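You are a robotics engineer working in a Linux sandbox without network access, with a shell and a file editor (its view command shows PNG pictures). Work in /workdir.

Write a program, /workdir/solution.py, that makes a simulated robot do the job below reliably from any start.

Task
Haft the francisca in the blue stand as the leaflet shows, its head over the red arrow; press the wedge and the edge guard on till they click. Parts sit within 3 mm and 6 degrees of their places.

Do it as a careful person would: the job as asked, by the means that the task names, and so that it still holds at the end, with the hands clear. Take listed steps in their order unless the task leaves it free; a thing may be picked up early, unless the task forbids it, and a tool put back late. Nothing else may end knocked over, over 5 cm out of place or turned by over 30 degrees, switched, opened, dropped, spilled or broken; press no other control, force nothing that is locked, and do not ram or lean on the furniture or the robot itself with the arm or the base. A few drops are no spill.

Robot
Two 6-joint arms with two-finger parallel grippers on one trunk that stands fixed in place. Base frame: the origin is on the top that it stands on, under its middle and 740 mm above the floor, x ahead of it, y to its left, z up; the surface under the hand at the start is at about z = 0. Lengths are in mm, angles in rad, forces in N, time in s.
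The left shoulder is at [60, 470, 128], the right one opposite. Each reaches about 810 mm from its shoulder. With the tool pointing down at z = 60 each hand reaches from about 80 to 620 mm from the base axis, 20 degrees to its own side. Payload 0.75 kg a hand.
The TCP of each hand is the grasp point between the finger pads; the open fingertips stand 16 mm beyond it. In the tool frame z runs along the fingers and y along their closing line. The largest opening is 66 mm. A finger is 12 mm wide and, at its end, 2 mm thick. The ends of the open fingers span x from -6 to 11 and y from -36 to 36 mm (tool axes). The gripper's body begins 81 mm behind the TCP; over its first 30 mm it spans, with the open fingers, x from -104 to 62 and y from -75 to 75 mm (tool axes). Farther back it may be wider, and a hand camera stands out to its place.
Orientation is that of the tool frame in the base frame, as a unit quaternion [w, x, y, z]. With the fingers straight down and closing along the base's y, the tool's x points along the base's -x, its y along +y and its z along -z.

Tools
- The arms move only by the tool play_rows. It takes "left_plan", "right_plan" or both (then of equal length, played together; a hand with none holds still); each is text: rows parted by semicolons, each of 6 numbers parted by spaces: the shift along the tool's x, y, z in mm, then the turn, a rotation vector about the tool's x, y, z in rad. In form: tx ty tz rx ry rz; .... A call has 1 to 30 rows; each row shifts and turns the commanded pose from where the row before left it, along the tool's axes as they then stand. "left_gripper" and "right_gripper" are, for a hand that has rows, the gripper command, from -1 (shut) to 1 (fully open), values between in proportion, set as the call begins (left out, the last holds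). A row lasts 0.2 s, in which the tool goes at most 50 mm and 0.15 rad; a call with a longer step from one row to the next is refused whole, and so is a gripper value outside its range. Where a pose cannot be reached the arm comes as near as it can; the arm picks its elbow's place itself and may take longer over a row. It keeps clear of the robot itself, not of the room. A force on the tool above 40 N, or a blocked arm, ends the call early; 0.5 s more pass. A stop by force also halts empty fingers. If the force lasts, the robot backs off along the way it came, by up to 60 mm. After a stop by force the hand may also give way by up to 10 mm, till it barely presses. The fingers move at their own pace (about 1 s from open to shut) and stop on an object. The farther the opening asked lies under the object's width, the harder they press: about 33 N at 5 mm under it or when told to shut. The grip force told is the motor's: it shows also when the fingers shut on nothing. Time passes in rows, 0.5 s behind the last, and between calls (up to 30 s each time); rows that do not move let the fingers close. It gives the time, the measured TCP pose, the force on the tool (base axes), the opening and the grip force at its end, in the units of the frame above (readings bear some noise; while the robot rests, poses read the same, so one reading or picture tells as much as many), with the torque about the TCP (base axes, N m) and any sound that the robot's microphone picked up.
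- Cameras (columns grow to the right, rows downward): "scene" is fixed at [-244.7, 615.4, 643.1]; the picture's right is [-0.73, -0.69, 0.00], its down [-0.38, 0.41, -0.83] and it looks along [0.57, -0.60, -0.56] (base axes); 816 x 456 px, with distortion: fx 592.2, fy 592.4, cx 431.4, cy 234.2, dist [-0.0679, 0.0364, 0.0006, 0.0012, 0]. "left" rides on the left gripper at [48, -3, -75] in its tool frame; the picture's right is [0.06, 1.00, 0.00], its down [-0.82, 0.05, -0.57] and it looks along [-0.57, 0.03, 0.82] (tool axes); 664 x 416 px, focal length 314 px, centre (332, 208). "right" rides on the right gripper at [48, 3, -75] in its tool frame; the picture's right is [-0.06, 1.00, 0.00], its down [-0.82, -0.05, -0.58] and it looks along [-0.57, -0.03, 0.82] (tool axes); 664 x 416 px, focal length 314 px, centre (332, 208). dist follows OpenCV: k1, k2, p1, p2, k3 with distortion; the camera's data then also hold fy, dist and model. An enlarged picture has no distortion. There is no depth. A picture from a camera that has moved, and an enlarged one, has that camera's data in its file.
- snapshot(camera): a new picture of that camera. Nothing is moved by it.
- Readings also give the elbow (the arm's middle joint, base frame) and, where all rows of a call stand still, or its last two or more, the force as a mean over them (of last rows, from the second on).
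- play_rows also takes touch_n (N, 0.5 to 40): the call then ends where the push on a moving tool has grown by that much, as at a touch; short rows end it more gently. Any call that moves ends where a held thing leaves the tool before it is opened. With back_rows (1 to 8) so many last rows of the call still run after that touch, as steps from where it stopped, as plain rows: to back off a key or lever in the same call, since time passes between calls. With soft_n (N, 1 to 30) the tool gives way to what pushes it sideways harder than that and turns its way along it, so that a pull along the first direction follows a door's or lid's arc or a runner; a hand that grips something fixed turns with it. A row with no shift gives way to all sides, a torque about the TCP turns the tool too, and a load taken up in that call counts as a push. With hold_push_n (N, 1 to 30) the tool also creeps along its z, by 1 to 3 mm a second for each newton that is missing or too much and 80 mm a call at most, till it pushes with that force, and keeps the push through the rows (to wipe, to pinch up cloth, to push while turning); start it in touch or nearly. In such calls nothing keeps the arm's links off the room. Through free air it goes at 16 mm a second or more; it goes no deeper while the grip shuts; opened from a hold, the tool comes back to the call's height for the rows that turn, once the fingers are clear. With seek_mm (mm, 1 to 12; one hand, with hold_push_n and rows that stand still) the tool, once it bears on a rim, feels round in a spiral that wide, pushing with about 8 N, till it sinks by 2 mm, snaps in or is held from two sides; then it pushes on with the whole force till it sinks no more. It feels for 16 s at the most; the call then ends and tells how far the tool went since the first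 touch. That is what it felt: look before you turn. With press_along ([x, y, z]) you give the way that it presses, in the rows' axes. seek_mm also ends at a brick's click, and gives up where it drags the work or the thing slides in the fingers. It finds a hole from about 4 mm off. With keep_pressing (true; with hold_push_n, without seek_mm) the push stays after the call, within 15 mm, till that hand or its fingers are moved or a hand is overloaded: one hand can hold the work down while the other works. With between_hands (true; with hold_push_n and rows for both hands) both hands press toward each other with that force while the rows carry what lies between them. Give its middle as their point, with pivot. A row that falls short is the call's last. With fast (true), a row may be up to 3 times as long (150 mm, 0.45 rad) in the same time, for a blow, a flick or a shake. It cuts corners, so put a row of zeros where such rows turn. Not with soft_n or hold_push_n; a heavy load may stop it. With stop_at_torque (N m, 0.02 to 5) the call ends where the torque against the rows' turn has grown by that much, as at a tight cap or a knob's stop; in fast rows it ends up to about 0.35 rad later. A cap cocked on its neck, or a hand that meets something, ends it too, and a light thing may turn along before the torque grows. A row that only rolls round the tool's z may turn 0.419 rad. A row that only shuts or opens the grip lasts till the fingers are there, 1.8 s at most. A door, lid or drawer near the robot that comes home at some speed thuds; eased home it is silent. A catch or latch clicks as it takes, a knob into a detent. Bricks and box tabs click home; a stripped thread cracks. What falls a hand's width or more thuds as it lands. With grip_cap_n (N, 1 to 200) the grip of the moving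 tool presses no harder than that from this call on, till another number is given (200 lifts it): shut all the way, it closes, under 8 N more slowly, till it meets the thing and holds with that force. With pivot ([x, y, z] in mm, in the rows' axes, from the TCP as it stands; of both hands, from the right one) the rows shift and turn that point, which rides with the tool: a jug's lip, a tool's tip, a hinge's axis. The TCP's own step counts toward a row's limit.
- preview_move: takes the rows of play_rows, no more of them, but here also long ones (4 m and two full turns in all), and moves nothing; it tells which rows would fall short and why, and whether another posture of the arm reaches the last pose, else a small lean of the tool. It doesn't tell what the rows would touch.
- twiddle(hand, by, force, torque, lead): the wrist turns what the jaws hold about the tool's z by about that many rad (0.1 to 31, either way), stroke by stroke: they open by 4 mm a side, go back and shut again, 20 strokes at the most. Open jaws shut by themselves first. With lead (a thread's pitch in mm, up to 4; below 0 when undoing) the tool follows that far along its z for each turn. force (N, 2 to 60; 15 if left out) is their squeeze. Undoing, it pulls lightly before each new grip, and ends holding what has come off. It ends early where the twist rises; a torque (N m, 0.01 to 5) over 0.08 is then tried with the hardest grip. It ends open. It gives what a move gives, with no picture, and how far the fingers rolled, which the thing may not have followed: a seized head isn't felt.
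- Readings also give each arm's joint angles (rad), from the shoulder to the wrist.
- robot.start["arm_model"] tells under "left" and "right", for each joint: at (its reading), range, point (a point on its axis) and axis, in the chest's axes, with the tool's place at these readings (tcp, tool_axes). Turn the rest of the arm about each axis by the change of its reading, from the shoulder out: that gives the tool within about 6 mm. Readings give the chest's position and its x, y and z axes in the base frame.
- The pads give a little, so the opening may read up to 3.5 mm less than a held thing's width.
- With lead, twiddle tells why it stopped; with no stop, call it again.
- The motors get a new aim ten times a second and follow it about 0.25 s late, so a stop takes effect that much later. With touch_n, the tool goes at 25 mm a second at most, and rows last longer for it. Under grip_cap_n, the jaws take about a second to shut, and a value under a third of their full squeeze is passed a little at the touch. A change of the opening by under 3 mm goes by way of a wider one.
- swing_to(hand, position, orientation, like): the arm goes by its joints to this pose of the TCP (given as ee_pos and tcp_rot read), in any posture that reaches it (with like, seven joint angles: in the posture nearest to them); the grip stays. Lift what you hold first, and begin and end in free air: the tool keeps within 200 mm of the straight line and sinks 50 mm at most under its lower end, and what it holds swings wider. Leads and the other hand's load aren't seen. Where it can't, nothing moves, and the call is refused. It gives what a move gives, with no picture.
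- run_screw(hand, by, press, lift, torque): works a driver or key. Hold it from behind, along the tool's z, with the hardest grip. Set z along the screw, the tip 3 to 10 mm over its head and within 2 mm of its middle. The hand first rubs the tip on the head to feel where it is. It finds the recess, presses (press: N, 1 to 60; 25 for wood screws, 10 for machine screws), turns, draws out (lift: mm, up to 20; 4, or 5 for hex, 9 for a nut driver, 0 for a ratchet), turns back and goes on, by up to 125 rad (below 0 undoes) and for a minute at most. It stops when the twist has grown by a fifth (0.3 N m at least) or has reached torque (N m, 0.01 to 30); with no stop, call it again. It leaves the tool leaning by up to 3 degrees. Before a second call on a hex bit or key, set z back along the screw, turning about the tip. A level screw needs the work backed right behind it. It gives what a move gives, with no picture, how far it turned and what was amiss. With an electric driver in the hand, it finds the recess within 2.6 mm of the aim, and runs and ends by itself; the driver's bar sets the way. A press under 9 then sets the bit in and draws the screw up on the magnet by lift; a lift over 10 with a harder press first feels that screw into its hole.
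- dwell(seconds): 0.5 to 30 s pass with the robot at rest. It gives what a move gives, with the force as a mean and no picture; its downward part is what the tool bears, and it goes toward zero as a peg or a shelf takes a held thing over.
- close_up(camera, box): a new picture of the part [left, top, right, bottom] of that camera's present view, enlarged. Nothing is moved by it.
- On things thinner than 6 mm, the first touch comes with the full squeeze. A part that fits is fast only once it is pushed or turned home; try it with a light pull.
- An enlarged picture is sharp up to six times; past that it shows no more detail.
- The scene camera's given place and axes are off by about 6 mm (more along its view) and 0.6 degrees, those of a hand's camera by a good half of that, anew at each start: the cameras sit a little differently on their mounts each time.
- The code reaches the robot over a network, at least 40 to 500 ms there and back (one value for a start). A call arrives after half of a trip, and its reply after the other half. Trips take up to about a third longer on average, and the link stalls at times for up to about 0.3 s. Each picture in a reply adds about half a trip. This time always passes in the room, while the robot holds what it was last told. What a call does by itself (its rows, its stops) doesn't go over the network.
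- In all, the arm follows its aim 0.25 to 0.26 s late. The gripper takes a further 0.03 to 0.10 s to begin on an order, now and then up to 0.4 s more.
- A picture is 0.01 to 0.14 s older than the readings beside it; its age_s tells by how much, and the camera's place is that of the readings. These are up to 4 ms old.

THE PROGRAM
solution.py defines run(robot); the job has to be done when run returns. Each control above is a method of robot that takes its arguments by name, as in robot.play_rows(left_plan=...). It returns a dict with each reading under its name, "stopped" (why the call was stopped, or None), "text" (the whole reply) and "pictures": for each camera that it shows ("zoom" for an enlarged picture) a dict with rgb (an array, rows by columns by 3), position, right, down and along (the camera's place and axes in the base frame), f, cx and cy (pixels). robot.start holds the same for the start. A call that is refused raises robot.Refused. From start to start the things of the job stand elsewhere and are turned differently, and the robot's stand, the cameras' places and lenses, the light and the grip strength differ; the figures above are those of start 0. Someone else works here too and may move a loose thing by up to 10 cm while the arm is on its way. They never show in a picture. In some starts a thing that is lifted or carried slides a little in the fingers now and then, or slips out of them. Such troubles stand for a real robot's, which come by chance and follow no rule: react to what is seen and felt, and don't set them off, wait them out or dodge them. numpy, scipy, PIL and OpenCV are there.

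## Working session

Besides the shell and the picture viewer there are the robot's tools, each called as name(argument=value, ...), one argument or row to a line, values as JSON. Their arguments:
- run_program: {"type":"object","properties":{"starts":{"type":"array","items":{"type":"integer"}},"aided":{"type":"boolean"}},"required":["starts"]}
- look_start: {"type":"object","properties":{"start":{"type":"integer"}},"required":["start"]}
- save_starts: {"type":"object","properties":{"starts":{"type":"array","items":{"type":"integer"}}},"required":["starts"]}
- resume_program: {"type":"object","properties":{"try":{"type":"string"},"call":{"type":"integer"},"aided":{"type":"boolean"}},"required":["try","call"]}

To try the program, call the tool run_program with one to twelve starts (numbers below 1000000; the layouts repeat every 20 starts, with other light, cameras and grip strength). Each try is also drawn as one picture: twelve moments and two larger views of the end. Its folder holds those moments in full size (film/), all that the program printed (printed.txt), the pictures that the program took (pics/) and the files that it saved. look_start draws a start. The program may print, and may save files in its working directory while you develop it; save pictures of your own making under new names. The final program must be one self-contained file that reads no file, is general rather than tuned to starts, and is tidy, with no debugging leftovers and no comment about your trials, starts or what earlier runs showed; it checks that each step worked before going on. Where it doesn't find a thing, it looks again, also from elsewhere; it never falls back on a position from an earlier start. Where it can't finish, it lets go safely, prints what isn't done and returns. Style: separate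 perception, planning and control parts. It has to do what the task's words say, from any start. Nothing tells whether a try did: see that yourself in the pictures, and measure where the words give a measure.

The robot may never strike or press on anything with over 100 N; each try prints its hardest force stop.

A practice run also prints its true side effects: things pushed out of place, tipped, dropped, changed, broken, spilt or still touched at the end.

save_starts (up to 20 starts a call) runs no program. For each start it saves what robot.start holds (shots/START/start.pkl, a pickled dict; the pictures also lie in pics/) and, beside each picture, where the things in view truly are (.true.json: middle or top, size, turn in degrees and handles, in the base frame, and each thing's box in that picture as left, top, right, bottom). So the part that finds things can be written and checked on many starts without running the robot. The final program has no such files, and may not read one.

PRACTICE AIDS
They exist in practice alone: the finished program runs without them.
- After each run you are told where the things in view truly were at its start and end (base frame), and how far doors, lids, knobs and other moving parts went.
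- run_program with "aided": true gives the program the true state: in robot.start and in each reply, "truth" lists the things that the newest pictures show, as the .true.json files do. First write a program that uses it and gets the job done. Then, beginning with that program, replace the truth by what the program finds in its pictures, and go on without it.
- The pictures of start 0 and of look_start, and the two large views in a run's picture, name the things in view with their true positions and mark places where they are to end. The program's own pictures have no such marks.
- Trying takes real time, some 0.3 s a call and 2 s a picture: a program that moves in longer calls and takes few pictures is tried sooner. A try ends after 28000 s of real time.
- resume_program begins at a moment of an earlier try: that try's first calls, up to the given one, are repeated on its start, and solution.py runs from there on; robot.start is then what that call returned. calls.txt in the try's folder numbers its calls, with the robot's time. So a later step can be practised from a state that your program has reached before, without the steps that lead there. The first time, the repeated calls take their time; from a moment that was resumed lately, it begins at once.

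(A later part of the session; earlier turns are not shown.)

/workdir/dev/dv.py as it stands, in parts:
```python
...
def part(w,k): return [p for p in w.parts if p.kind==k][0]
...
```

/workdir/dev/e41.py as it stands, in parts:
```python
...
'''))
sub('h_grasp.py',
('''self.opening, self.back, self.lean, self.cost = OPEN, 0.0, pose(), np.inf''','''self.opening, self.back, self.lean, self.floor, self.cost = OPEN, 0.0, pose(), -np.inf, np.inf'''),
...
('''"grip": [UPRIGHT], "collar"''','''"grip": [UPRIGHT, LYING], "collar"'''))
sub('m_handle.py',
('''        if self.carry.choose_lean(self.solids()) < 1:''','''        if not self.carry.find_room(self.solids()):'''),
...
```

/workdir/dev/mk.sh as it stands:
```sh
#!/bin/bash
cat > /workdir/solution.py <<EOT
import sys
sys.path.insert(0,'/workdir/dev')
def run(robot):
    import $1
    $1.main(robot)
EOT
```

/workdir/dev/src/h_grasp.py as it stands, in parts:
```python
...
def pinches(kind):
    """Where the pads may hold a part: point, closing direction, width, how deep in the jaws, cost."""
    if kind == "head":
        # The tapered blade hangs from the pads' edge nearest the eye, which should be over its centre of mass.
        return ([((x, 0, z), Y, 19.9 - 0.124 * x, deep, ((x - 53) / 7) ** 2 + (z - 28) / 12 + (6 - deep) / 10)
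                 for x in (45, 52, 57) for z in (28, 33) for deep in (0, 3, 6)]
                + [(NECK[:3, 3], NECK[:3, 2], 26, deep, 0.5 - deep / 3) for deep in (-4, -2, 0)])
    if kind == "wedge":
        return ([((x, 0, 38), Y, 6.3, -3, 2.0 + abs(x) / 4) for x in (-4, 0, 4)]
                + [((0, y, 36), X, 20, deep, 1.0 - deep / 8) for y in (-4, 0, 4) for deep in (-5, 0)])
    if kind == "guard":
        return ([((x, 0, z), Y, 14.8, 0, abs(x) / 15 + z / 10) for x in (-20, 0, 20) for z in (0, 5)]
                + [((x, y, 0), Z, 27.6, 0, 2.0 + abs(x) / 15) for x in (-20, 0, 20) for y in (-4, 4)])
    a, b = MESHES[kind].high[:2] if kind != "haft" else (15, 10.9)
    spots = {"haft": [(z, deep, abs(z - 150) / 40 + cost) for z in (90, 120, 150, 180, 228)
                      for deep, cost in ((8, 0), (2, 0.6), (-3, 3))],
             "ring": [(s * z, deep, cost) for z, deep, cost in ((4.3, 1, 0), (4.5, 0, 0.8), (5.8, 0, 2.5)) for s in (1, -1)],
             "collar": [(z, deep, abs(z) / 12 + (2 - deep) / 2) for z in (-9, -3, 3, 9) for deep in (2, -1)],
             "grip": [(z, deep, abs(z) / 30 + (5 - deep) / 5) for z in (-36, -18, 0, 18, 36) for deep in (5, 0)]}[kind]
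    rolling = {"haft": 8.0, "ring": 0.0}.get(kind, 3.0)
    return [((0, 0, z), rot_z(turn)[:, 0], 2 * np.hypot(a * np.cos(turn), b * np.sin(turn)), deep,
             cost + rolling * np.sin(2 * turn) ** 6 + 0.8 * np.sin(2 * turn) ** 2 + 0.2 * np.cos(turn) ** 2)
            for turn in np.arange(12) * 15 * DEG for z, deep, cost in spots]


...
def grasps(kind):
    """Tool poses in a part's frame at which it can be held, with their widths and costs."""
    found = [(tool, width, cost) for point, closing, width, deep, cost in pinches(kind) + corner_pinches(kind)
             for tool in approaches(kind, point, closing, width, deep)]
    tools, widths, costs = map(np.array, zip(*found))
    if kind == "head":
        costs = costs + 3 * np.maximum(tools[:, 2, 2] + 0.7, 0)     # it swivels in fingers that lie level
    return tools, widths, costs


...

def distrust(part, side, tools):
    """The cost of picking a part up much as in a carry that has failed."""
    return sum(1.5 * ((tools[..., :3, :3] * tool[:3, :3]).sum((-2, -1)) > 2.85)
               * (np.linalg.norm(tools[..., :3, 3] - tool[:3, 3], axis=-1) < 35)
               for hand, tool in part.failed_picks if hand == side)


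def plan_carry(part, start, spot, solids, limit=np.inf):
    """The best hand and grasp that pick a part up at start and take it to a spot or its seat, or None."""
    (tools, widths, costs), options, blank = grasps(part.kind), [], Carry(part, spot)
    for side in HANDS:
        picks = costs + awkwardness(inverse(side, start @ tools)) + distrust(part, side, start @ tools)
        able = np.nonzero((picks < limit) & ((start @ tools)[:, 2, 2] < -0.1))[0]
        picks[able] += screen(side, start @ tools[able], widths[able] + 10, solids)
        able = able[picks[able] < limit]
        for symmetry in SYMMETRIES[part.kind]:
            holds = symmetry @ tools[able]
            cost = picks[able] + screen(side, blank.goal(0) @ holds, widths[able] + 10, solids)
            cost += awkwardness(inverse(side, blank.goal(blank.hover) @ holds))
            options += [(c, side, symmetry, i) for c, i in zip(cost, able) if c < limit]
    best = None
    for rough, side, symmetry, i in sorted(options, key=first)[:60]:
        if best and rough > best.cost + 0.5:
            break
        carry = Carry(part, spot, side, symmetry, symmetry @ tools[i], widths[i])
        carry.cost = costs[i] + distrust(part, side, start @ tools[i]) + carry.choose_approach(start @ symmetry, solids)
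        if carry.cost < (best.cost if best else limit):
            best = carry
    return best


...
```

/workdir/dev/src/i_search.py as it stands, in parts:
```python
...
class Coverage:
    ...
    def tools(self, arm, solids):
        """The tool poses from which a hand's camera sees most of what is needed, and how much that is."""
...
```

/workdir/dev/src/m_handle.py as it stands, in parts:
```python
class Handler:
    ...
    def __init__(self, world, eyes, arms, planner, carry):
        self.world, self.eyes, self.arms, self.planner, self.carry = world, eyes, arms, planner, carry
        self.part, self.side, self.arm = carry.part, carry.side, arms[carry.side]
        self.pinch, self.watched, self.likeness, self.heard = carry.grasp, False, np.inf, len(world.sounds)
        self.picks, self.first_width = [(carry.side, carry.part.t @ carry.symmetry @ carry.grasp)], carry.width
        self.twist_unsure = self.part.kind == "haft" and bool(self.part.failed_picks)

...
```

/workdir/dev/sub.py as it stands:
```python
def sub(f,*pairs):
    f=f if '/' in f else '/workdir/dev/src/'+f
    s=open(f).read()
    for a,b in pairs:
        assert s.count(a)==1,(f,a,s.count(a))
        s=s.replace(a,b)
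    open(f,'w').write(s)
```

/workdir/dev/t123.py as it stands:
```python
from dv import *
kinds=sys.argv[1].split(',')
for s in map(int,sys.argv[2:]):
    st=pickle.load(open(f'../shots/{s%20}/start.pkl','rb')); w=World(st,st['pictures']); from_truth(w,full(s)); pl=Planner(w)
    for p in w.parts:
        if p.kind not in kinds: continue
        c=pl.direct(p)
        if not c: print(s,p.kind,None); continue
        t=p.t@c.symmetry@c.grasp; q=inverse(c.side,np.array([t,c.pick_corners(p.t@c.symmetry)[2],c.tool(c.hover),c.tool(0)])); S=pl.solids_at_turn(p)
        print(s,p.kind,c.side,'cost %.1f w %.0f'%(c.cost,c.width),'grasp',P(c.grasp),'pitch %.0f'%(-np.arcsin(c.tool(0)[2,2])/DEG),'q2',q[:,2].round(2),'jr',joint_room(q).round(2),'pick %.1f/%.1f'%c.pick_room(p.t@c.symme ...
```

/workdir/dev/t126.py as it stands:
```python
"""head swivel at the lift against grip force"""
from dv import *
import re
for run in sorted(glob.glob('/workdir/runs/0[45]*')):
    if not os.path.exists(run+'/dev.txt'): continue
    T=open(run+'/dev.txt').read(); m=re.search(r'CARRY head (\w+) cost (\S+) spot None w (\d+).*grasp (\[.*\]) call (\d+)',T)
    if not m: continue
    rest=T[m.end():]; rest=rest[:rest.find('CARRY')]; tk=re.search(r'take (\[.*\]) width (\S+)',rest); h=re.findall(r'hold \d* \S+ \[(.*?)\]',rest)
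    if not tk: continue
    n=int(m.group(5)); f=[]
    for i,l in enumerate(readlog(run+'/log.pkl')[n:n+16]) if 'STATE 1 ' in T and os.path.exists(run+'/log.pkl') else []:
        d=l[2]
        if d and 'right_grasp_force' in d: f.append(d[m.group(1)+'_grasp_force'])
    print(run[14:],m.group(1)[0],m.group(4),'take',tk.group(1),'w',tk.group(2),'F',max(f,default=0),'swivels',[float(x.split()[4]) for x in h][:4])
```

```bash
cd /workdir/dev; python - <<'EOF'
from sub import sub
sub('h_grasp.py',("costs = costs + 3 * np.maximum(tools[:, 2, 2] + 0.7, 0)     # it swivels in fingers that lie level","costs = costs + 6 * np.maximum(tools[:, 2, 2] + 0.7, 0)     # a level hand's camera sees little of it"))
EOF
python t123.py head 19; sed -n '/call 270/,/CARRY head/p' /workdir/runs/056_start276/dev.txt | grep -v "blind\|locate" | cut -c1-150 | head -60; sed -n '/call 364/,/call 391/p' /workdir/runs/056_start279/dev.txt | grep -v "blind\|locate" | cut -c1-150;  grep "guard \[" /workdir/runs/056_start279/dev.txt | head -1
```

```text
19 head right cost 1.6 w 13 grasp [65.1  0.  36.2] pitch 45 q2 [2.06 1.97 0.81 1.19] jr [0.65 0.78 0.26 0.59] pick 30.0/0.3 place 30.0/0.0
STATE 7 call 270
CARRY collar right cost 2.2 spot None w 33 open 55 back 50 grasp [ 2.3 -8.7  0.5] call 270 t None
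  travel left [425. 405. 350.] err 0.8 call 271
  travel right [ 265. -119.   53.] err 2.1 call 275
   fit 42 collar [0.55] E[-0.2 -0.  -0. ] y-0 t90/90 L 0.68 arm 1.5/0.1
  travel right [ 135. -122.   70.] err 2.5 call 278
   fit 43 collar [0.63] E[ 0.7 -0.1 -1.1] y-0 t89/90 L 0.95 arm 1.1/0.2
STATE 8 call 279
CARRY collar right cost 4.8 spot None w 33 open 44 back 50 grasp [ 2.3 -8.7  6.5] call 279 t None
  travel right [ 143. -122.   71.] err 1.6 call 281
   fit 44 collar [0.65] E[ 0.5 -0.2 -0.8] y-0 t90/90 L 0.97 arm 0.1/0.1
   fit 45 collar [0.66] E[ 0.4 -0.1 -0.6] y-0 t89/90 L 0.99 arm 0.1/0.1
  take [-0.1  0.3  0.7 -0.1 -0.1 -0.1] width 31.1
  !! TROUBLE the right arm was stopped: stopped in row 8 (right hand): the held thing left the tool; the commanded pose is now the measured one call 2
  !! TROUBLE the collar has slipped out of the fingers call 291
STATE 9 call 293
  travel right [ 424. -406.  350.] err 0.3 call 295
  travel right [ 223. -210.  174.] err 2.0 call 298
  identify 7 [ 132. -118.   11.] 2 True
 found 
    collar [ 135.8 -117.9   12.7] E[-1.2  0.1  0.7] y-0 t90/90 
    guard [ 399.9 -199.3   13.3] E[ 2.9  0.7 -0.7] y0 t0/0 stand [215.  -20.3   0. ] call 300
CARRY collar right cost 4.0 spot None w 33 open 55 back 50 grasp [ 2.3 -8.7 -0.5] call 300 t None
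  travel right [ 264. -121.   55.] err 0.6 call 302
   fit 46 collar [0.59] E[-1.4 -0.8 -0.2] y-0 t88/90 L 0.69 arm 1.0/0.1
   fit 47 collar [0.56] E[ 0.4 -0.2 -2.9] y-4 t80/90 L 0.83 arm 0.0/0.0
STATE 10 call 303
CARRY collar right cost 5.2 spot None w 33 open 44 back 50 grasp [ 2.5 -9.2  7.4] call 303 t None
  travel right [ 145. -124.   69.] err 2.0 call 306
   fit 48 collar [0.61] E[-1.5 -0.2 -3.3] y-1 t89/90 L 0.94 arm 0.5/0.2
STATE 11 call 307
CARRY collar right cost 5.5 spot [ 380.  -300.    12.6] w 28 open 50 back 50 grasp [-4.2 18.   0. ] call 307 t None
  travel right [ 134. -130.   75.] err 1.4 call 309
   fit 49 collar [0.71] E[ 1.1  0.2 -1.6] y-5 t83/90 L 0.98 arm 0.1/0.1
   fit 50 collar [0.58] E[ 0.6 -0.1 -0.5] y-4 t82/90 L 0.90 arm 0.3/0.1
  take [ 0.6  0.5  0.3 -0.1 -0.  -0.2] width 26.7
   hold 51 0.83 [ 1.6  0.5 -1.   1.7 -1.7  0.2] 26.7 E[ 1.8  0.7 -1.7] y-4 t83/89
  travel right [ 379. -305.   68.] err 2.7 call 321
   hold 52 0.82 [-0.1  0.3 -0.2  0.1  0.1  1.9] 26.7 E[2.6 0.8 0.7] y-3 t90/83
  press 2 short 0.6 off 1.9 turn 0.7 [-0.8 -2.  12. ] []
   fit 53 collar [0.49] E[ 1.7 -4.  -0.1] y-1 t90/90 L 0.74 arm 1.2/0.3
   fit 54 collar [0.64] E[ 1.4  1.7 -0.5] y0 t90/90 L 0.91 arm 0.5/0.2
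STATE 12 call 329
CARRY collar right cost 4.0 spot None w 33 open 55 back 28 grasp [-0.  -5.5  4.9] call 329 t None
  travel right [ 425. -314.   57.] err 0.6 call 331
   fit 55 collar [0.65] E[ 1.7 -0.8  0.7] y-1 t89/90 L 0.97 arm 1.5/0.2
STATE 13 call 332
CARRY collar right cost 3.2 spot None w 33 open 55 back 50 grasp [ 2.3 -8.7  6.5] call 332 t None
  travel right [ 384. -302.   70.] err 1.5 call 334
   fit 56 collar [0.6] E[ 2.  -0.6 -0.1] y-0 t89/90 L 0.92 arm 0.2/0.0
   fit 57 collar [0.56] E[ 1.8 -0.5  0.5] y-0 t89/90 L 0.88 arm 0.1/0.0
  take [ 0.4 -0.9  0.5  0.3  0.2  0.3] width 31.1
   hold 58 0.97 [ 1.5 -0.5  0.  -2.4  0.1  0.2] 31.1 E[ 1.3 -0.2  0.6] y-0 t88/90
  travel right [207. -22. 319.] err 0.9 call 345
  travel left [189.  60. 328.] err 4.2 call 346
   hold  0.77 [ 1.3 -2.9 -1.7  3.6  0.5  5. ] 31.1 E[ 0.4 -0.7 -1.3] y7 t3/178
   fit 59 collar [0.38 0.69 0.56] E[-0.7 -0.9 -1. ] y2 t3/178 haft [0.58 0.6  0.58] E[-0.7 -0.3  0.5] y-0 t0/0 L 0.82 arm 0.8/0.1 1.1/0.4
  measure gate 76.5 short 89.1 off 1.9 turn 2.9 lean 0
   hold  0.77 [-0.5 -0.2 -0.   0.4  1.   3.4] 31.1 E[-0.7 -0.  -0. ] y5 t1/179
   fit 60 collar [0.47 0.62 0.58] E[-1.2  0.  -0.1] y0 t0/179 haft [0.68 0.65 0.51] E[-0.8 -0.3  0.2] y-0 t0/0 L 0.83 arm 0.4/0.0 0.7/0.2
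STATE 9 call 364
  !! TROUBLE no hand can take the guard from where it lies call 364
STATE 10 call 364
  travel left [423. 405. 350.] err 1.9 call 365
  travel right [ 424. -406.  350.] err 0.4 call 367
  travel right [ 383. -392.  155.] err 2.3 call 370
  identify 8 [ 249. -302.    6.] 2 True
 found 
    guard [ 248.2 -295.3    7.4] E[ 2.1 -0.3 -0.6] y0 t90/90 stand [366.2  78.7  -0. ] call 372
CARRY guard right cost 4.0 spot [ 160.  -140.    49.2] w 28 open 39 back 50 grasp [-8.1  7.2  0. ] call 372 t None
  travel right [ 232. -256.   49.] err 1.7 call 374
   fit 56 guard [0.75] E[ 1.5 -0.  -0.5] y-0 t90/90 L 1.07 arm 1.1/0.1
   fit 57 guard [0.76] E[ 1.6 -0.7 -0.8] y-0 t90/90 L 1.08 arm 1.1/0.2
  take [ 0.3  0.4 -0.  -0.1 -0.2  0. ] width 26.9
   hold 58 1.2 [ 0.6 -2.9  0.2 -0.1 -0.1  1.1] 27.0 E[ 1.5 -1.4 -1.2] y0 t90/90
  travel right [ 151. -139.   97.] err 1.7 call 383
   hold 59 1.17 [ 0.1  0.2 -0.   0.  -0.  -0.3] 27.0 E[ 2.3 -0.6  0.2] y-69 t90/90
  press 2 short -0.8 off 0.4 turn 0.6 [-2.1 -1.  11.5] ['snap']
   fit 60 guard [0.88] E[-0.1 -2.2 -0.7] y88 t90/90 L 1.20 arm 1.8/0.4
STATE 11 call 391
    guard [ 248.2 -296.1    7.5] E[ 2.1 -1.1 -0.5] y-0 t82/90 stand [366.2  78.7  -0. ] call 44
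```

```bash
cd /workdir/dev; python - <<'EOF'
from sub import sub
sub('h_grasp.py',("((x - 53) / 7) ** 2","((x - 51) / 6) ** 2"),
('''def distrust(part, side, tools):
    """The cost of picking a part up much as in a carry that has failed."""
    return sum(1.5 * ((tools[..., :3, :3] * tool[:3, :3]).sum((-2, -1)) > 2.85)
               * (np.linalg.norm(tools[..., :3, 3] - tool[:3, 3], axis=-1) < 35)
               for hand, tool in part.failed_picks if hand == side)
''','''def distrust(part, side, start, tools):
    """The cost of coming at a part, or of holding it, much as in a carry that has failed."""
    def alike(a, b, mm):
        turn_alike = (a[..., :3, :3] * b[:3, :3]).sum((-2, -1)) > 2.85
        return turn_alike * (np.linalg.norm(a[..., :3, 3] - b[:3, 3], axis=-1) < mm)
    return sum(1.3 * alike(start @ tools, t @ grasp, 35) + 0.6 * alike(tools, grasp, 4)
               for hand, t, grasp in part.failed_picks if hand == side)
'''),
("distrust(part, side, start @ tools)\n","distrust(part, side, start, tools)\n"),
("distrust(part, side, start @ tools[i])","distrust(part, side, start, tools[i])"))
sub('m_handle.py',("[(carry.side, carry.part.t @ carry.symmetry @ carry.grasp)]","[(carry.side, carry.part.t @ carry.symmetry, carry.grasp)]"))
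EOF
python t123.py head 19 2 0; rm -f /workdir/runs/049*/log.pkl; df -h /workdir | tail -1; ./mk.sh full
```

```text
19 head right cost 2.3 w 13 grasp [65.1  0.  36.2] pitch 45 q2 [2.06 1.97 0.81 1.19] jr [0.65 0.78 0.26 0.59] pick 30.0/0.3 place 30.0/0.0
2 head right cost 0.8 w 13 grasp [56.   0.  27.6] pitch 55 q2 [2.19 2.08 0.74 1.16] jr [0.51 0.68 0.19 0.37] pick 30.0/0.1 place 30.0/0.6
0 head right cost 0.2 w 13 grasp [56.   0.  28.5] pitch 68 q2 [2.22 2.1  0.96 1.34] jr [0.62 0.8  0.33 0.4 ] pick 30.0/0.1 place 30.0/0.0
/dev/vda        252G   11G   71G  14% /
```

run_program(
  starts=[275,260,263,264,267,270,278,299],
  aided=true,
)

```text
start 275: the program ran to its end; ended at 1114 s after 518 calls; force stops 0; side effects: none; picture: runs/057_start275/film.png
truly, at the start (base frame, mm): short hickory haft middle [145.0, 54.0, 25.0], turned 0.0 degrees; brass grip ring middle [12.0, 293.0, 7.0], turned 109.0 degrees; leather grip middle [307.0, 72.0, 53.0], turned 50.0 degrees; brass grip ring middle [316.0, 174.0, 7.0], turned 97.0 degrees; copper collar middle [204.0, 95.0, 19.0], turned -142.0 degrees; blunt francisca head middle [300.0, -224.0, 73.0], turned 91.0 degrees; red leather edge guard middle [420.0, -78.0, 14.0], turned -65.0 degrees; leaflet middle [481.0, 216.0, 133.0], turned -86.0 degrees
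truly, at the end (base frame, mm): short hickory haft middle [265.0, 78.0, 112.0], turned 90.0 degrees; brass grip ring middle [265.0, 77.0, 135.0], turned -90.0 degrees; leather grip middle [265.0, 78.0, 83.0], turned 91.0 degrees; copper collar middle [266.0, 76.0, 205.0], turned 92.0 degrees; blunt francisca head middle [265.0, 26.0, 257.0], turned 91.0 degrees; walnut wedge middle [265.0, 75.0, 265.0], turned -90.0 degrees; red leather edge guard middle [265.0, -41.0, 254.0], turned -99.0 degrees; leaflet middle [481.0, 216.0, 133.0], turned -86.0 degrees
Trouble: the left arm was stopped: out of reach
The francisca is hafted.
calls 518 real 809 cpu 141

start 260: the program ran to its end; ended at 699 s after 392 calls; force stops 0; side effects: none; picture: runs/057_start260/film.png
truly, at the start (base frame, mm): short hickory haft middle [195.0, -46.0, 25.0], turned 0.0 degrees; leather grip middle [171.0, 244.0, 18.0], turned 95.0 degrees; brass grip ring middle [422.0, 296.0, 7.0], turned 140.0 degrees; copper collar middle [270.0, -18.0, 22.0], turned 14.0 degrees; blunt francisca head middle [350.0, -324.0, 73.0], turned 91.0 degrees; walnut wedge middle [264.0, -275.0, 32.0], turned -90.0 degrees; red leather edge guard middle [249.0, -484.0, 14.0], turned -28.0 degrees; leaflet middle [564.0, 240.0, 133.0], turned -90.0 degrees
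truly, at the end (base frame, mm): short hickory haft middle [315.0, -22.0, 112.0], turned 90.0 degrees; brass grip ring middle [315.0, -20.0, 31.0], turned -90.0 degrees; leather grip middle [315.0, -22.0, 83.0], turned -91.0 degrees; brass grip ring middle [315.0, -23.0, 135.0], turned 89.0 degrees; copper collar middle [315.0, -24.0, 205.0], turned -91.0 degrees; blunt francisca head middle [315.0, -74.0, 257.0], turned 88.0 degrees; walnut wedge middle [315.0, -25.0, 265.0], turned -92.0 degrees; red leather edge guard middle [315.0, -141.0, 254.0], turned -91.0 degrees; leaflet middle [564.0, 240.0, 133.0], turned -90.0 degrees
The francisca is hafted.
calls 392 real 597 cpu 115

start 263: the program ran to its end; ended at 753 s after 432 calls; force stops 0; side effects: none; picture: runs/057_start263/film.png
truly, at the start (base frame, mm): short hickory haft middle [145.0, -46.0, 25.0], turned 0.0 degrees; brass grip ring middle [404.0, -132.0, 7.0], turned -31.0 degrees; leather grip middle [355.0, -48.0, 45.0], turned 3.0 degrees; brass grip ring middle [123.0, 197.0, 7.0], turned 158.0 degrees; copper collar middle [58.0, 182.0, 14.0], turned 43.0 degrees; blunt francisca head middle [300.0, -324.0, 73.0], turned 91.0 degrees; walnut wedge middle [214.0, -275.0, 32.0], turned -90.0 degrees; red leather edge guard middle [97.0, -302.0, 14.0], turned -6.0 degrees; leaflet middle [469.0, 259.0, 133.0], turned -87.0 degrees
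truly, at the end (base frame, mm): short hickory haft middle [265.0, -22.0, 112.0], turned 90.0 degrees; brass grip ring middle [265.0, -21.0, 31.0], turned -91.0 degrees; leather grip middle [265.0, -22.0, 83.0], turned -89.0 degrees; brass grip ring middle [265.0, -23.0, 135.0], turned -91.0 degrees; copper collar middle [265.0, -24.0, 205.0], turned 90.0 degrees; blunt francisca head middle [265.0, -74.0, 257.0], turned 91.0 degrees; walnut wedge middle [265.0, -25.0, 265.0], turned -90.0 degrees; red leather edge guard middle [265.0, -141.0, 254.0], turned 91.0 degrees; leaflet middle [469.0, 259.0, 133.0], turned -87.0 degrees
Trouble: the right arm was stopped: stopped in row 11 (right hand): the held thing left the tool; the commanded pose is now the measured one
The francisca is hafted.
calls 432 real 626 cpu 123

start 264: the program ran to its end; ended at 1182 s after 508 calls; force stops 0; side effects: none; picture: runs/057_start264/film.png
truly, at the start (base frame, mm): short hickory haft middle [145.0, 4.0, 25.0], turned 0.0 degrees; brass grip ring middle [367.0, -36.0, 7.0], turned -82.0 degrees; leather grip middle [448.0, 18.0, 45.0], turned -118.0 degrees; brass grip ring middle [353.0, 249.0, 14.0], turned -84.0 degrees; copper collar middle [356.0, -93.0, 14.0], turned 52.0 degrees; blunt francisca head middle [300.0, -274.0, 73.0], turned 91.0 degrees; walnut wedge middle [214.0, -225.0, 32.0], turned -90.0 degrees; red leather edge guard middle [240.0, -391.0, 22.0], turned 68.0 degrees; leaflet middle [490.0, 281.0, 133.0], turned -90.0 degrees
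truly, at the end (base frame, mm): short hickory haft middle [265.0, 28.0, 112.0], turned 90.0 degrees; brass grip ring middle [265.0, 30.0, 31.0], turned -91.0 degrees; leather grip middle [266.0, 28.0, 83.0], turned -90.0 degrees; brass grip ring middle [266.0, 27.0, 135.0], turned -88.0 degrees; copper collar middle [265.0, 26.0, 205.0], turned -94.0 degrees; blunt francisca head middle [265.0, -24.0, 257.0], turned 90.0 degrees; walnut wedge middle [265.0, 25.0, 265.0], turned -90.0 degrees; red leather edge guard middle [265.0, -91.0, 254.0], turned 105.0 degrees; leaflet middle [490.0, 281.0, 133.0], turned -90.0 degrees
Trouble: the right arm was stopped: stopped in row 10 (right hand): the held thing left the tool; the commanded pose is now the measured one
EXC
Trouble: row 1 steps farther than a row can; nothing moved
Trouble: no hand can take the ring from where it lies
Trouble: the left arm was stopped: stopped in row 10 (left hand): the held thing left the tool; the commanded pose is now the measured one
Trouble: the right arm was stopped: stopped in row 17 (right hand): the held thing left the tool; the commanded pose is now the measured one
Trouble: the head cannot be made out in the fingers
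The francisca is hafted.
calls 507 real 940 cpu 244

start 267: the program ran to its end; ended at 833 s after 414 calls; force stops 0; side effects: none; picture: runs/057_start267/film.png
truly, at the start (base frame, mm): short hickory haft middle [95.0, -46.0, 25.0], turned 0.0 degrees; brass grip ring middle [88.0, 324.0, 7.0], turned -33.0 degrees; leather grip middle [63.0, 252.0, 45.0], turned -164.0 degrees; brass grip ring middle [213.0, 202.0, 17.0], turned 115.0 degrees; copper collar middle [238.0, -89.0, 22.0], turned 146.0 degrees; blunt francisca head middle [250.0, -324.0, 73.0], turned 91.0 degrees; walnut wedge middle [164.0, -275.0, 32.0], turned -90.0 degrees; red leather edge guard middle [204.0, -207.0, 14.0], turned 6.0 degrees; leaflet middle [410.0, 190.0, 133.0], turned -97.0 degrees
truly, at the end (base frame, mm): short hickory haft middle [215.0, -22.0, 112.0], turned -90.0 degrees; brass grip ring middle [215.0, -23.0, 135.0], turned 92.0 degrees; leather grip middle [215.0, -22.0, 83.0], turned -89.0 degrees; brass grip ring middle [215.0, -20.0, 31.0], turned 89.0 degrees; copper collar middle [215.0, -24.0, 205.0], turned 89.0 degrees; blunt francisca head middle [215.0, -74.0, 257.0], turned 88.0 degrees; walnut wedge middle [215.0, -25.0, 265.0], turned 90.0 degrees; red leather edge guard middle [215.0, -141.0, 254.0], turned 93.0 degrees; leaflet middle [410.0, 190.0, 133.0], turned -97.0 degrees
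The francisca is hafted.
calls 414 real 696 cpu 140

start 270: the program ran to its end; ended at 928 s after 419 calls; force stops 0; side effects: none; picture: runs/057_start270/film.png
truly, at the start (base frame, mm): short hickory haft middle [95.0, -46.0, 25.0], turned 0.0 degrees; brass grip ring middle [167.0, 85.0, 7.0], turned -40.0 degrees; leather grip middle [187.0, 313.0, 55.0], turned -174.0 degrees; brass grip ring middle [229.0, 177.0, 17.0], turned -141.0 degrees; copper collar middle [228.0, 55.0, 18.0], turned -80.0 degrees; blunt francisca head middle [250.0, -324.0, 73.0], turned 91.0 degrees; walnut wedge middle [164.0, -275.0, 32.0], turned -90.0 degrees; red leather edge guard middle [196.0, -126.0, 22.0], turned -127.0 degrees; leaflet middle [407.0, 303.0, 133.0], turned -80.0 degrees
truly, at the end (base frame, mm): short hickory haft middle [215.0, -22.0, 112.0], turned -90.0 degrees; brass grip ring middle [215.0, -23.0, 135.0], turned -89.0 degrees; leather grip middle [215.0, -22.0, 83.0], turned 90.0 degrees; brass grip ring middle [215.0, -21.0, 31.0], turned 87.0 degrees; copper collar middle [215.0, -24.0, 205.0], turned -90.0 degrees; blunt francisca head middle [215.0, -74.0, 257.0], turned 91.0 degrees; walnut wedge middle [215.0, -25.0, 265.0], turned 90.0 degrees; red leather edge guard middle [215.0, -141.0, 254.0], turned -97.0 degrees; leaflet middle [407.0, 303.0, 133.0], turned -80.0 degrees
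Trouble: the collar is not where it was thought to be
The francisca is hafted.
calls 419 real 699 cpu 125

start 278: the program ran to its end; ended at 1773 s after 803 calls; force stops 1, the hardest at 53 N; side effects: none; picture: runs/057_start278/film.png
truly, at the start (base frame, mm): short hickory haft middle [195.0, 4.0, 25.0], turned 0.0 degrees; brass grip ring middle [332.0, 358.0, 17.0], turned -122.0 degrees; leather grip middle [339.0, 140.0, 24.0], turned 13.0 degrees; brass grip ring middle [84.0, 237.0, 7.0], turned -70.0 degrees; copper collar middle [374.0, 176.0, 24.0], turned -147.0 degrees; blunt francisca head middle [350.0, -274.0, 73.0], turned 91.0 degrees; walnut wedge middle [264.0, -225.0, 32.0], turned -90.0 degrees; red leather edge guard middle [338.0, -455.0, 14.0], turned 177.0 degrees; leaflet middle [554.0, 250.0, 133.0], turned -90.0 degrees
truly, at the end (base frame, mm): short hickory haft middle [315.0, 30.0, 112.0], turned 90.0 degrees; brass grip ring middle [315.0, 30.0, 31.0], turned -94.0 degrees; leather grip middle [315.0, 29.0, 83.0], turned -90.0 degrees; brass grip ring middle [315.0, 29.0, 135.0], turned 91.0 degrees; copper collar middle [315.0, 29.0, 205.0], turned -91.0 degrees; blunt francisca head middle [502.0, -449.0, 41.0], turned -1.0 degrees; walnut wedge middle [264.0, -225.0, 32.0], turned -90.0 degrees; red leather edge guard middle [338.0, -455.0, 14.0], turned 177.0 degrees; leaflet middle [554.0, 250.0, 133.0], turned -90.0 degrees
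Trouble: the head is not between the fingers as it should be
Trouble: the head does not lie in the fingers as it should
Trouble: the head cannot be brought in line
Trouble: the head does not lie in the fingers as it should
Trouble: the head does not lie in the fingers as it should
Trouble: the head does not lie in the fingers as it should
Trouble: the head is not where it was thought to be
Trouble: the head does not lie in the fingers as it should
Not done: head, wedge, guard
calls 803 real 1202 cpu 192

start 299: the program ran to its end; ended at 916 s after 523 calls; force stops 0; side effects: none; picture: runs/057_start299/film.png
truly, at the start (base frame, mm): short hickory haft middle [245.0, 54.0, 25.0], turned 0.0 degrees; brass grip ring middle [529.0, -10.0, 7.0], turned 50.0 degrees; leather grip middle [322.0, 231.0, 55.0], turned -155.0 degrees; brass grip ring middle [139.0, 289.0, 7.0], turned -80.0 degrees; copper collar middle [187.0, 113.0, 14.0], turned 95.0 degrees; blunt francisca head middle [400.0, -224.0, 73.0], turned 91.0 degrees; walnut wedge middle [315.0, -175.0, 32.0], turned -90.0 degrees; red leather edge guard middle [246.0, -295.0, 8.0], turned 113.0 degrees; leaflet middle [546.0, 380.0, 133.0], turned -92.0 degrees
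truly, at the end (base frame, mm): short hickory haft middle [365.0, 78.0, 112.0], turned 90.0 degrees; brass grip ring middle [365.0, 78.0, 135.0], turned 87.0 degrees; leather grip middle [365.0, 78.0, 83.0], turned 92.0 degrees; brass grip ring middle [365.0, 79.0, 31.0], turned 90.0 degrees; copper collar middle [366.0, 76.0, 205.0], turned 89.0 degrees; blunt francisca head middle [365.0, 26.0, 257.0], turned 90.0 degrees; walnut wedge middle [365.0, 75.0, 265.0], turned -89.0 degrees; red leather edge guard middle [365.0, -41.0, 254.0], turned -87.0 degrees; leaflet middle [546.0, 380.0, 133.0], turned -92.0 degrees
Trouble: the grip does not lie in the fingers as it should
Trouble: the right arm was stopped: stopped in row 19 (right hand): the held thing left the tool; the commanded pose is now the measured one
Trouble: the head is not where it was thought to be
Trouble: no hand can take the guard from where it lies
Trouble: no hand can take the guard from where it lies
Trouble: the guard is not between the fingers as it should be
The francisca is hafted.
calls 523 real 756 cpu 159
```

```bash
cd /workdir/dev; python t126.py | grep "^057"; sed -n '/CARRY head/,$p' /workdir/runs/057_start278/dev.txt | grep -v "blind\|locate\|travel" | cut -c1-170 | head -75
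```

```text
057_start260 r [56.   0.  28.5] take [ 0.1 -0.1 -0.5 -0.1 -0.2  0. ] w 14.2 F 33.6 swivels [-2.5, 1.1, -0.3, -0.7]
057_start263 r [56.   0.  27.6] take [ 0.1 -0.9 -0.1 -0.1 -0.2 -0.4] w 14.4 F 25.3 swivels [3.8, -5.3, 0.3, -0.1]
057_start264 r [56.   0.  27.6] take [ 0.4 -0.7  0.1  0.2  0.   0.3] w 14.4 F 20.7 swivels []
057_start267 r [48.9  0.  30.6] take [-0.2  0.1  0.7 -0.2  0.1  0.2] w 14.3 F 33.4 swivels [-1.8, -0.4, -0.1, 0.3]
057_start270 r [48.9  0.  30.6] take [ 0.2  1.3  0.5 -0.2  0.1  0.3] w 13.9 F 33.3 swivels [-2.4, -0.6, -0.2, -0.2]
057_start275 r [56.   0.  27.6] take [ 3.6  0.  -0.2  0.1  0.5  0.1] w 15.0 F 24.9 swivels [-1.5, -0.5, 0.7, 0.8]
057_start299 r [65.1  0.  36.2] take [-0.4 -1.4  1.2  0.4  0.1  0.2] w 13.2 F 32.8 swivels []
CARRY head right cost 0.2 spot None w 13 open 35 back 50 grasp [56.   0.  27.6] call 292 t None
   fit 42 head [0.74] E[0.3 0.3 0.5] y-1 t2/91 L 0.94 arm 2.3/0.2
   fit 43 head [0.7] E[ 0.3  0.  -1.6] y-2 t4/91 L 0.89 arm 0.2/0.1
  !! TROUBLE the head is not between the fingers as it should be call 305
STATE 9 call 307
  identify 4 [ 357. -254.   61.] 2 False
 found 
    guard [ 339.8 -456.5   13.1] E[ 1.8 -1.5 -0.8] y7 t10/0 stand [315.   30.1  -0. ] call 313
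CARRY head right cost 1.9 spot None w 13 open 35 back 50 grasp [56.   0.  32.6] call 313 t None
   fit 44 head [0.73] E[0.2 0.1 0.6] y-1 t0/91 L 0.86 arm 1.3/0.2
   fit 45 head [0.72] E[0.5 0.3 0.6] y-1 t0/91 L 0.81 arm 0.3/0.0
  take [ 1.   1.4 -1.1  0.1 -0.3 -0.4] width 14.6
   hold 46 0.92 [ 1.5 -0.1 -0.8 -1.  -0.4  1.2] 14.6 E[-0.   0.9 -0.4] y62 t1/91
   hold  0.76 [ 0.7  0.1  0.5  0.1 -0.5  0. ] 14.6 E[ 0.  -0.1  0.9] y55 t3/92
   fit 47 head [0.74 0.52 0.56] E[0.7 0.8 0.8] y55 t2/92 haft [0.   0.57 0.6 ] E[-0.1  0.4  0.7] y-0 t0/0 L 0.69 arm 0.8/0.1 1.0/0.2
  measure gate 50.7 short 83.3 off 9.8 turn 2.7 lean 0
  aligned 8 short 61.5 off 0.5 turn 0.3
  LOOSE short 61.5 off 5.4 turn 2.2 -> False short 57.7 off 8.1 turn 1.8
  advance 38.7 False short 57.7 off 8.1 turn 1.8 [-3.8 -6.8 -9.9]
   hold  0.71 [-0.   0.1 -0.1  0.1 -0.1 -0. ] 14.6 E[1.1 0.4 0.9] y41 t1/91
   fit 48 head [0.73 0.5  0.56] E[-0.   0.4  1.3] y40 t1/91 haft [0.   0.57 0.59] E[-0.3  0.2  0.8] y-0 t0/0 L 0.67 arm 0.3/0.1 1.2/0.2
  measure gate 50.7 short 73.4 off 3.5 turn 1.3 lean 0
  aligned 9 short 55.1 off 0.8 turn 0.4
  LOOSE short 50.0 off 3.8 turn 1.3 -> True short 42.0 off 11.5 turn 1.5
  advance 38.7 True short 42.0 off 11.5 turn 1.5 [ -6.5 -11.   -9.7]
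   hold  0.75 [-5.2  0.3  5.3  0.5 10.1 -0.2] 14.6 E[ 0.6 -4.9  0.2] y7 t11/102
   fit 49 head [0.71 0.48 0.49] E[ 0.4 -0.6  0.4] y8 t11/102 haft [0.55 0.65 0.54] E[-0.   0.2  1. ] y-1 t1/1 L 0.65 arm 3.6/0.4 4.3/0.7
  measure gate 50.7 short 48.0 off 12.2 turn 12.1 lean 0
   hold  0.61 [ 0.4 -0.1  0.   0.   0.3  0.1] 14.6 E[-0.8  3.   0.1] y73 t3/91
   fit 50 head [0.75 0.39 0.55] E[-0.5  1.3  0.4] y73 t3/91 haft [0.07 0.06 0.57] E[ 1.7  2.9 -3.4] y-0 t1/0 L 0.64 arm 0.5/0.1 2.1/0.3
   fit 51 head [0.75 0.28 0.57 0.29] E[-1.5 -0.6  1.1] y71 t3/91 haft [0.28 0.3  0.58 0.54] E[-0.5  0.4  0.8] y-1 t0/0 L 0.56 arm 6.2/0.7 5.3/0.9
  measure gate 50.7 short 83.0 off 8.2 turn 3.1 lean 0
   hold  0.75 [-0.   0.2  0.3  0.8  0.3  0.4] 14.6 E[-0.4  0.7  0.3] y48 t3/92
   fit 52 head [0.74 0.38 0.5 ] E[-0.2  0.4  0. ] y48 t3/92 haft [0.56 0.51 0.56] E[-0.3  0.1  0.4] y-1 t0/0 L 0.65 arm 0.1/0.1 0.4/0.1
  measure gate 50.7 short 83.4 off 13.7 turn 3.0 lean 0
  aligned 14 short 66.1 off 1.5 turn 0.4
  LOOSE short 57.4 off 4.9 turn 2.1 -> True short 53.1 off 8.3 turn 1.4
  advance 38.7 True short 41.2 off 6.6 turn 1.0 [6.1 6.3 2.9]
   hold  0.71 [-6.3  0.7 11.2  1.7 14.3  0.5] 14.6 E[ 1.  -4.3  0.6] y4 t15/106
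   fit 53 head [0.65 0.33 0.5 ] E[0.1 0.8 0.7] y4 t15/106 haft [0.53 0.66 0.62] E[-0.7  0.9  1.2] y-1 t1/1 L 0.61 arm 4.0/0.1 4.9/0.8
  !! TROUBLE the head does not lie in the fingers as it should call 377
   hold 54 0.86 [-0.7  0.7  2.6  1.2  2.7  0.3] 14.6 E[0.9 0.4 1.9] y-84 t2/90
   hold 55 0.87 [ 0.  -0.  -0.3  0.   0.   0. ] 14.6 E[1.7 1.1 1.4] y5 t3/87
   hold 56 0.84 [-0.   0.   0.1 -0.  -0.  -0. ] 14.6 E[0.9 1.1 1.2] y31 t1/88
  press 2 short 0.6 off 2.7 turn 0.3 [ 4.5 -0.7  6.6] []
   fit 57 head [0.43] E[-2.   8.8  0. ] y-4 t1/90 L 0.12 arm 1.5/1.6
   fit 58 head [0.82] E[ 0.9  0.1 -0.2] y0 t0/90 L 1.00 arm 0.1/0.0
STATE 10 call 395
CARRY head right cost 7.2 spot None w 13 open 35 back 28 grasp [61.   0.  28.5] call 395 t None
   fit 59 head [0.63] E[ 1.   0.3 -0.1] y19 t0/90 L 0.72 arm 0.1/0.3
   fit 60 head [0.7] E[ 1.   0.1 -0.2] y-2 t0/90 L 0.87 arm 0.0/0.0
  take [-0.7 -0.1 -0.4 -0.1 -0.1  0.4] width 13.5
   hold 61 0.88 [ 1.1  0.  -0.6 -0.1 -1.5 -0.3] 13.5 E[0.3 0.5 0.7] y-20 t2/88
   hold  0.74 [ 0.5  0.   0.1 -0.5  0.2 -0.5] 13.5 E[-1.1  5.2  0.6] y80 t2/90
   fit 62 head [0.75 0.52 0.56] E[-0.6  1.   0.6] y81 t3/90 haft [0.   0.64 0.61] E[0.  0.5 0.6] y-0 t0/0 L 0.68 arm 3.5/0.5 4.8/0.7
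  measure gate 50.7 short 82.3 off 5.8 turn 2.9 lean 0
   hold  0.8 [ 0.  -0.1 -0.  -0.1 -0.2  0.1] 13.5 E[-0.3  1.4  0.7] y36 t2/93
   fit 63 head [0.74 0.58 0.49] E[-0.6  1.2  0.8] y36 t2/93 haft [0.   0.63 0.6 ] E[-0.   0.3  0.7] y-0 t0/0 L 0.69 arm 0.3/0.1 0.4/0.1
  measure gate 50.7 short 89.1 off 12.1 turn 2.7 lean 0
  aligned 13 short 58.2 off 0.8 turn 0.6
  LOOSE short 50.8 off 4.9 turn 1.4 -> False short 46.9 off 10.1 turn 1.7
  advance 38.7 False short 46.9 off 10.1 turn 1.7 [-6.5 -9.6 -7.3]
   hold  0.76 [-1.3 -0.7  2.6 -0.1  3.5  1. ] 13.5 E[0.2 0.4 0.8] y17 t4/94
   fit 64 head [0.74 0.49 0.54] E[-0.2  0.9  1. ] y17 t4/94 haft [0.   0.62 0.61] E[-0.3  0.6  0.6] y-0 t0/0 L 0.68 arm 0.4/0.1 0.7/0.1
  measure gate 50.7 short 75.2 off 6.7 turn 4.0 lean 0
   hold  0.76 [-0.2 -0.   0.1 -0.1  0.2 -0. ] 13.5 E[0.5 0.9 0.9] y73 t1/90
   fit 65 head [0.72 0.45 0.56] E[1.9 1.2 0.8] y73 t1/90 haft [0.   0.62 0.59] E[0.5 0.5 0.1] y-0 t0/0 L 0.68 arm 0.7/0.1 1.3/0.2
  measure gate 50.7 short 69.9 off 7.9 turn 1.3 lean 0
  aligned 13 short 55.7 off 1.1 turn 0.5
  LOOSE short 51.1 off 2.5 turn 1.2 -> False short 48.0 off 8.1 turn 1.6
  advance 38.7 False short 48.0 off 8.1 turn 1.6 [ -7.  -12.2  -9.5]
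   hold  0.71 [-1.3  0.4  1.8 -0.4  2.  -0.6] 13.4 E[0.7 0.8 0.5] y20 t2/93
   fit 66 head [0.7  0.51 0.55] E[1.3 1.  0.1] y21 t2/93 haft [0.   0.62 0.58] E[ 0.7  0.5 -0.3] y-0 t0/0 L 0.68 arm 0.7/0.1 1.0/0.2
  measure gate 50.7 short 75.0 off 6.8 turn 2.7 lean 0
  aligned 6 short 51.9 off 1.3 turn 0.4
```

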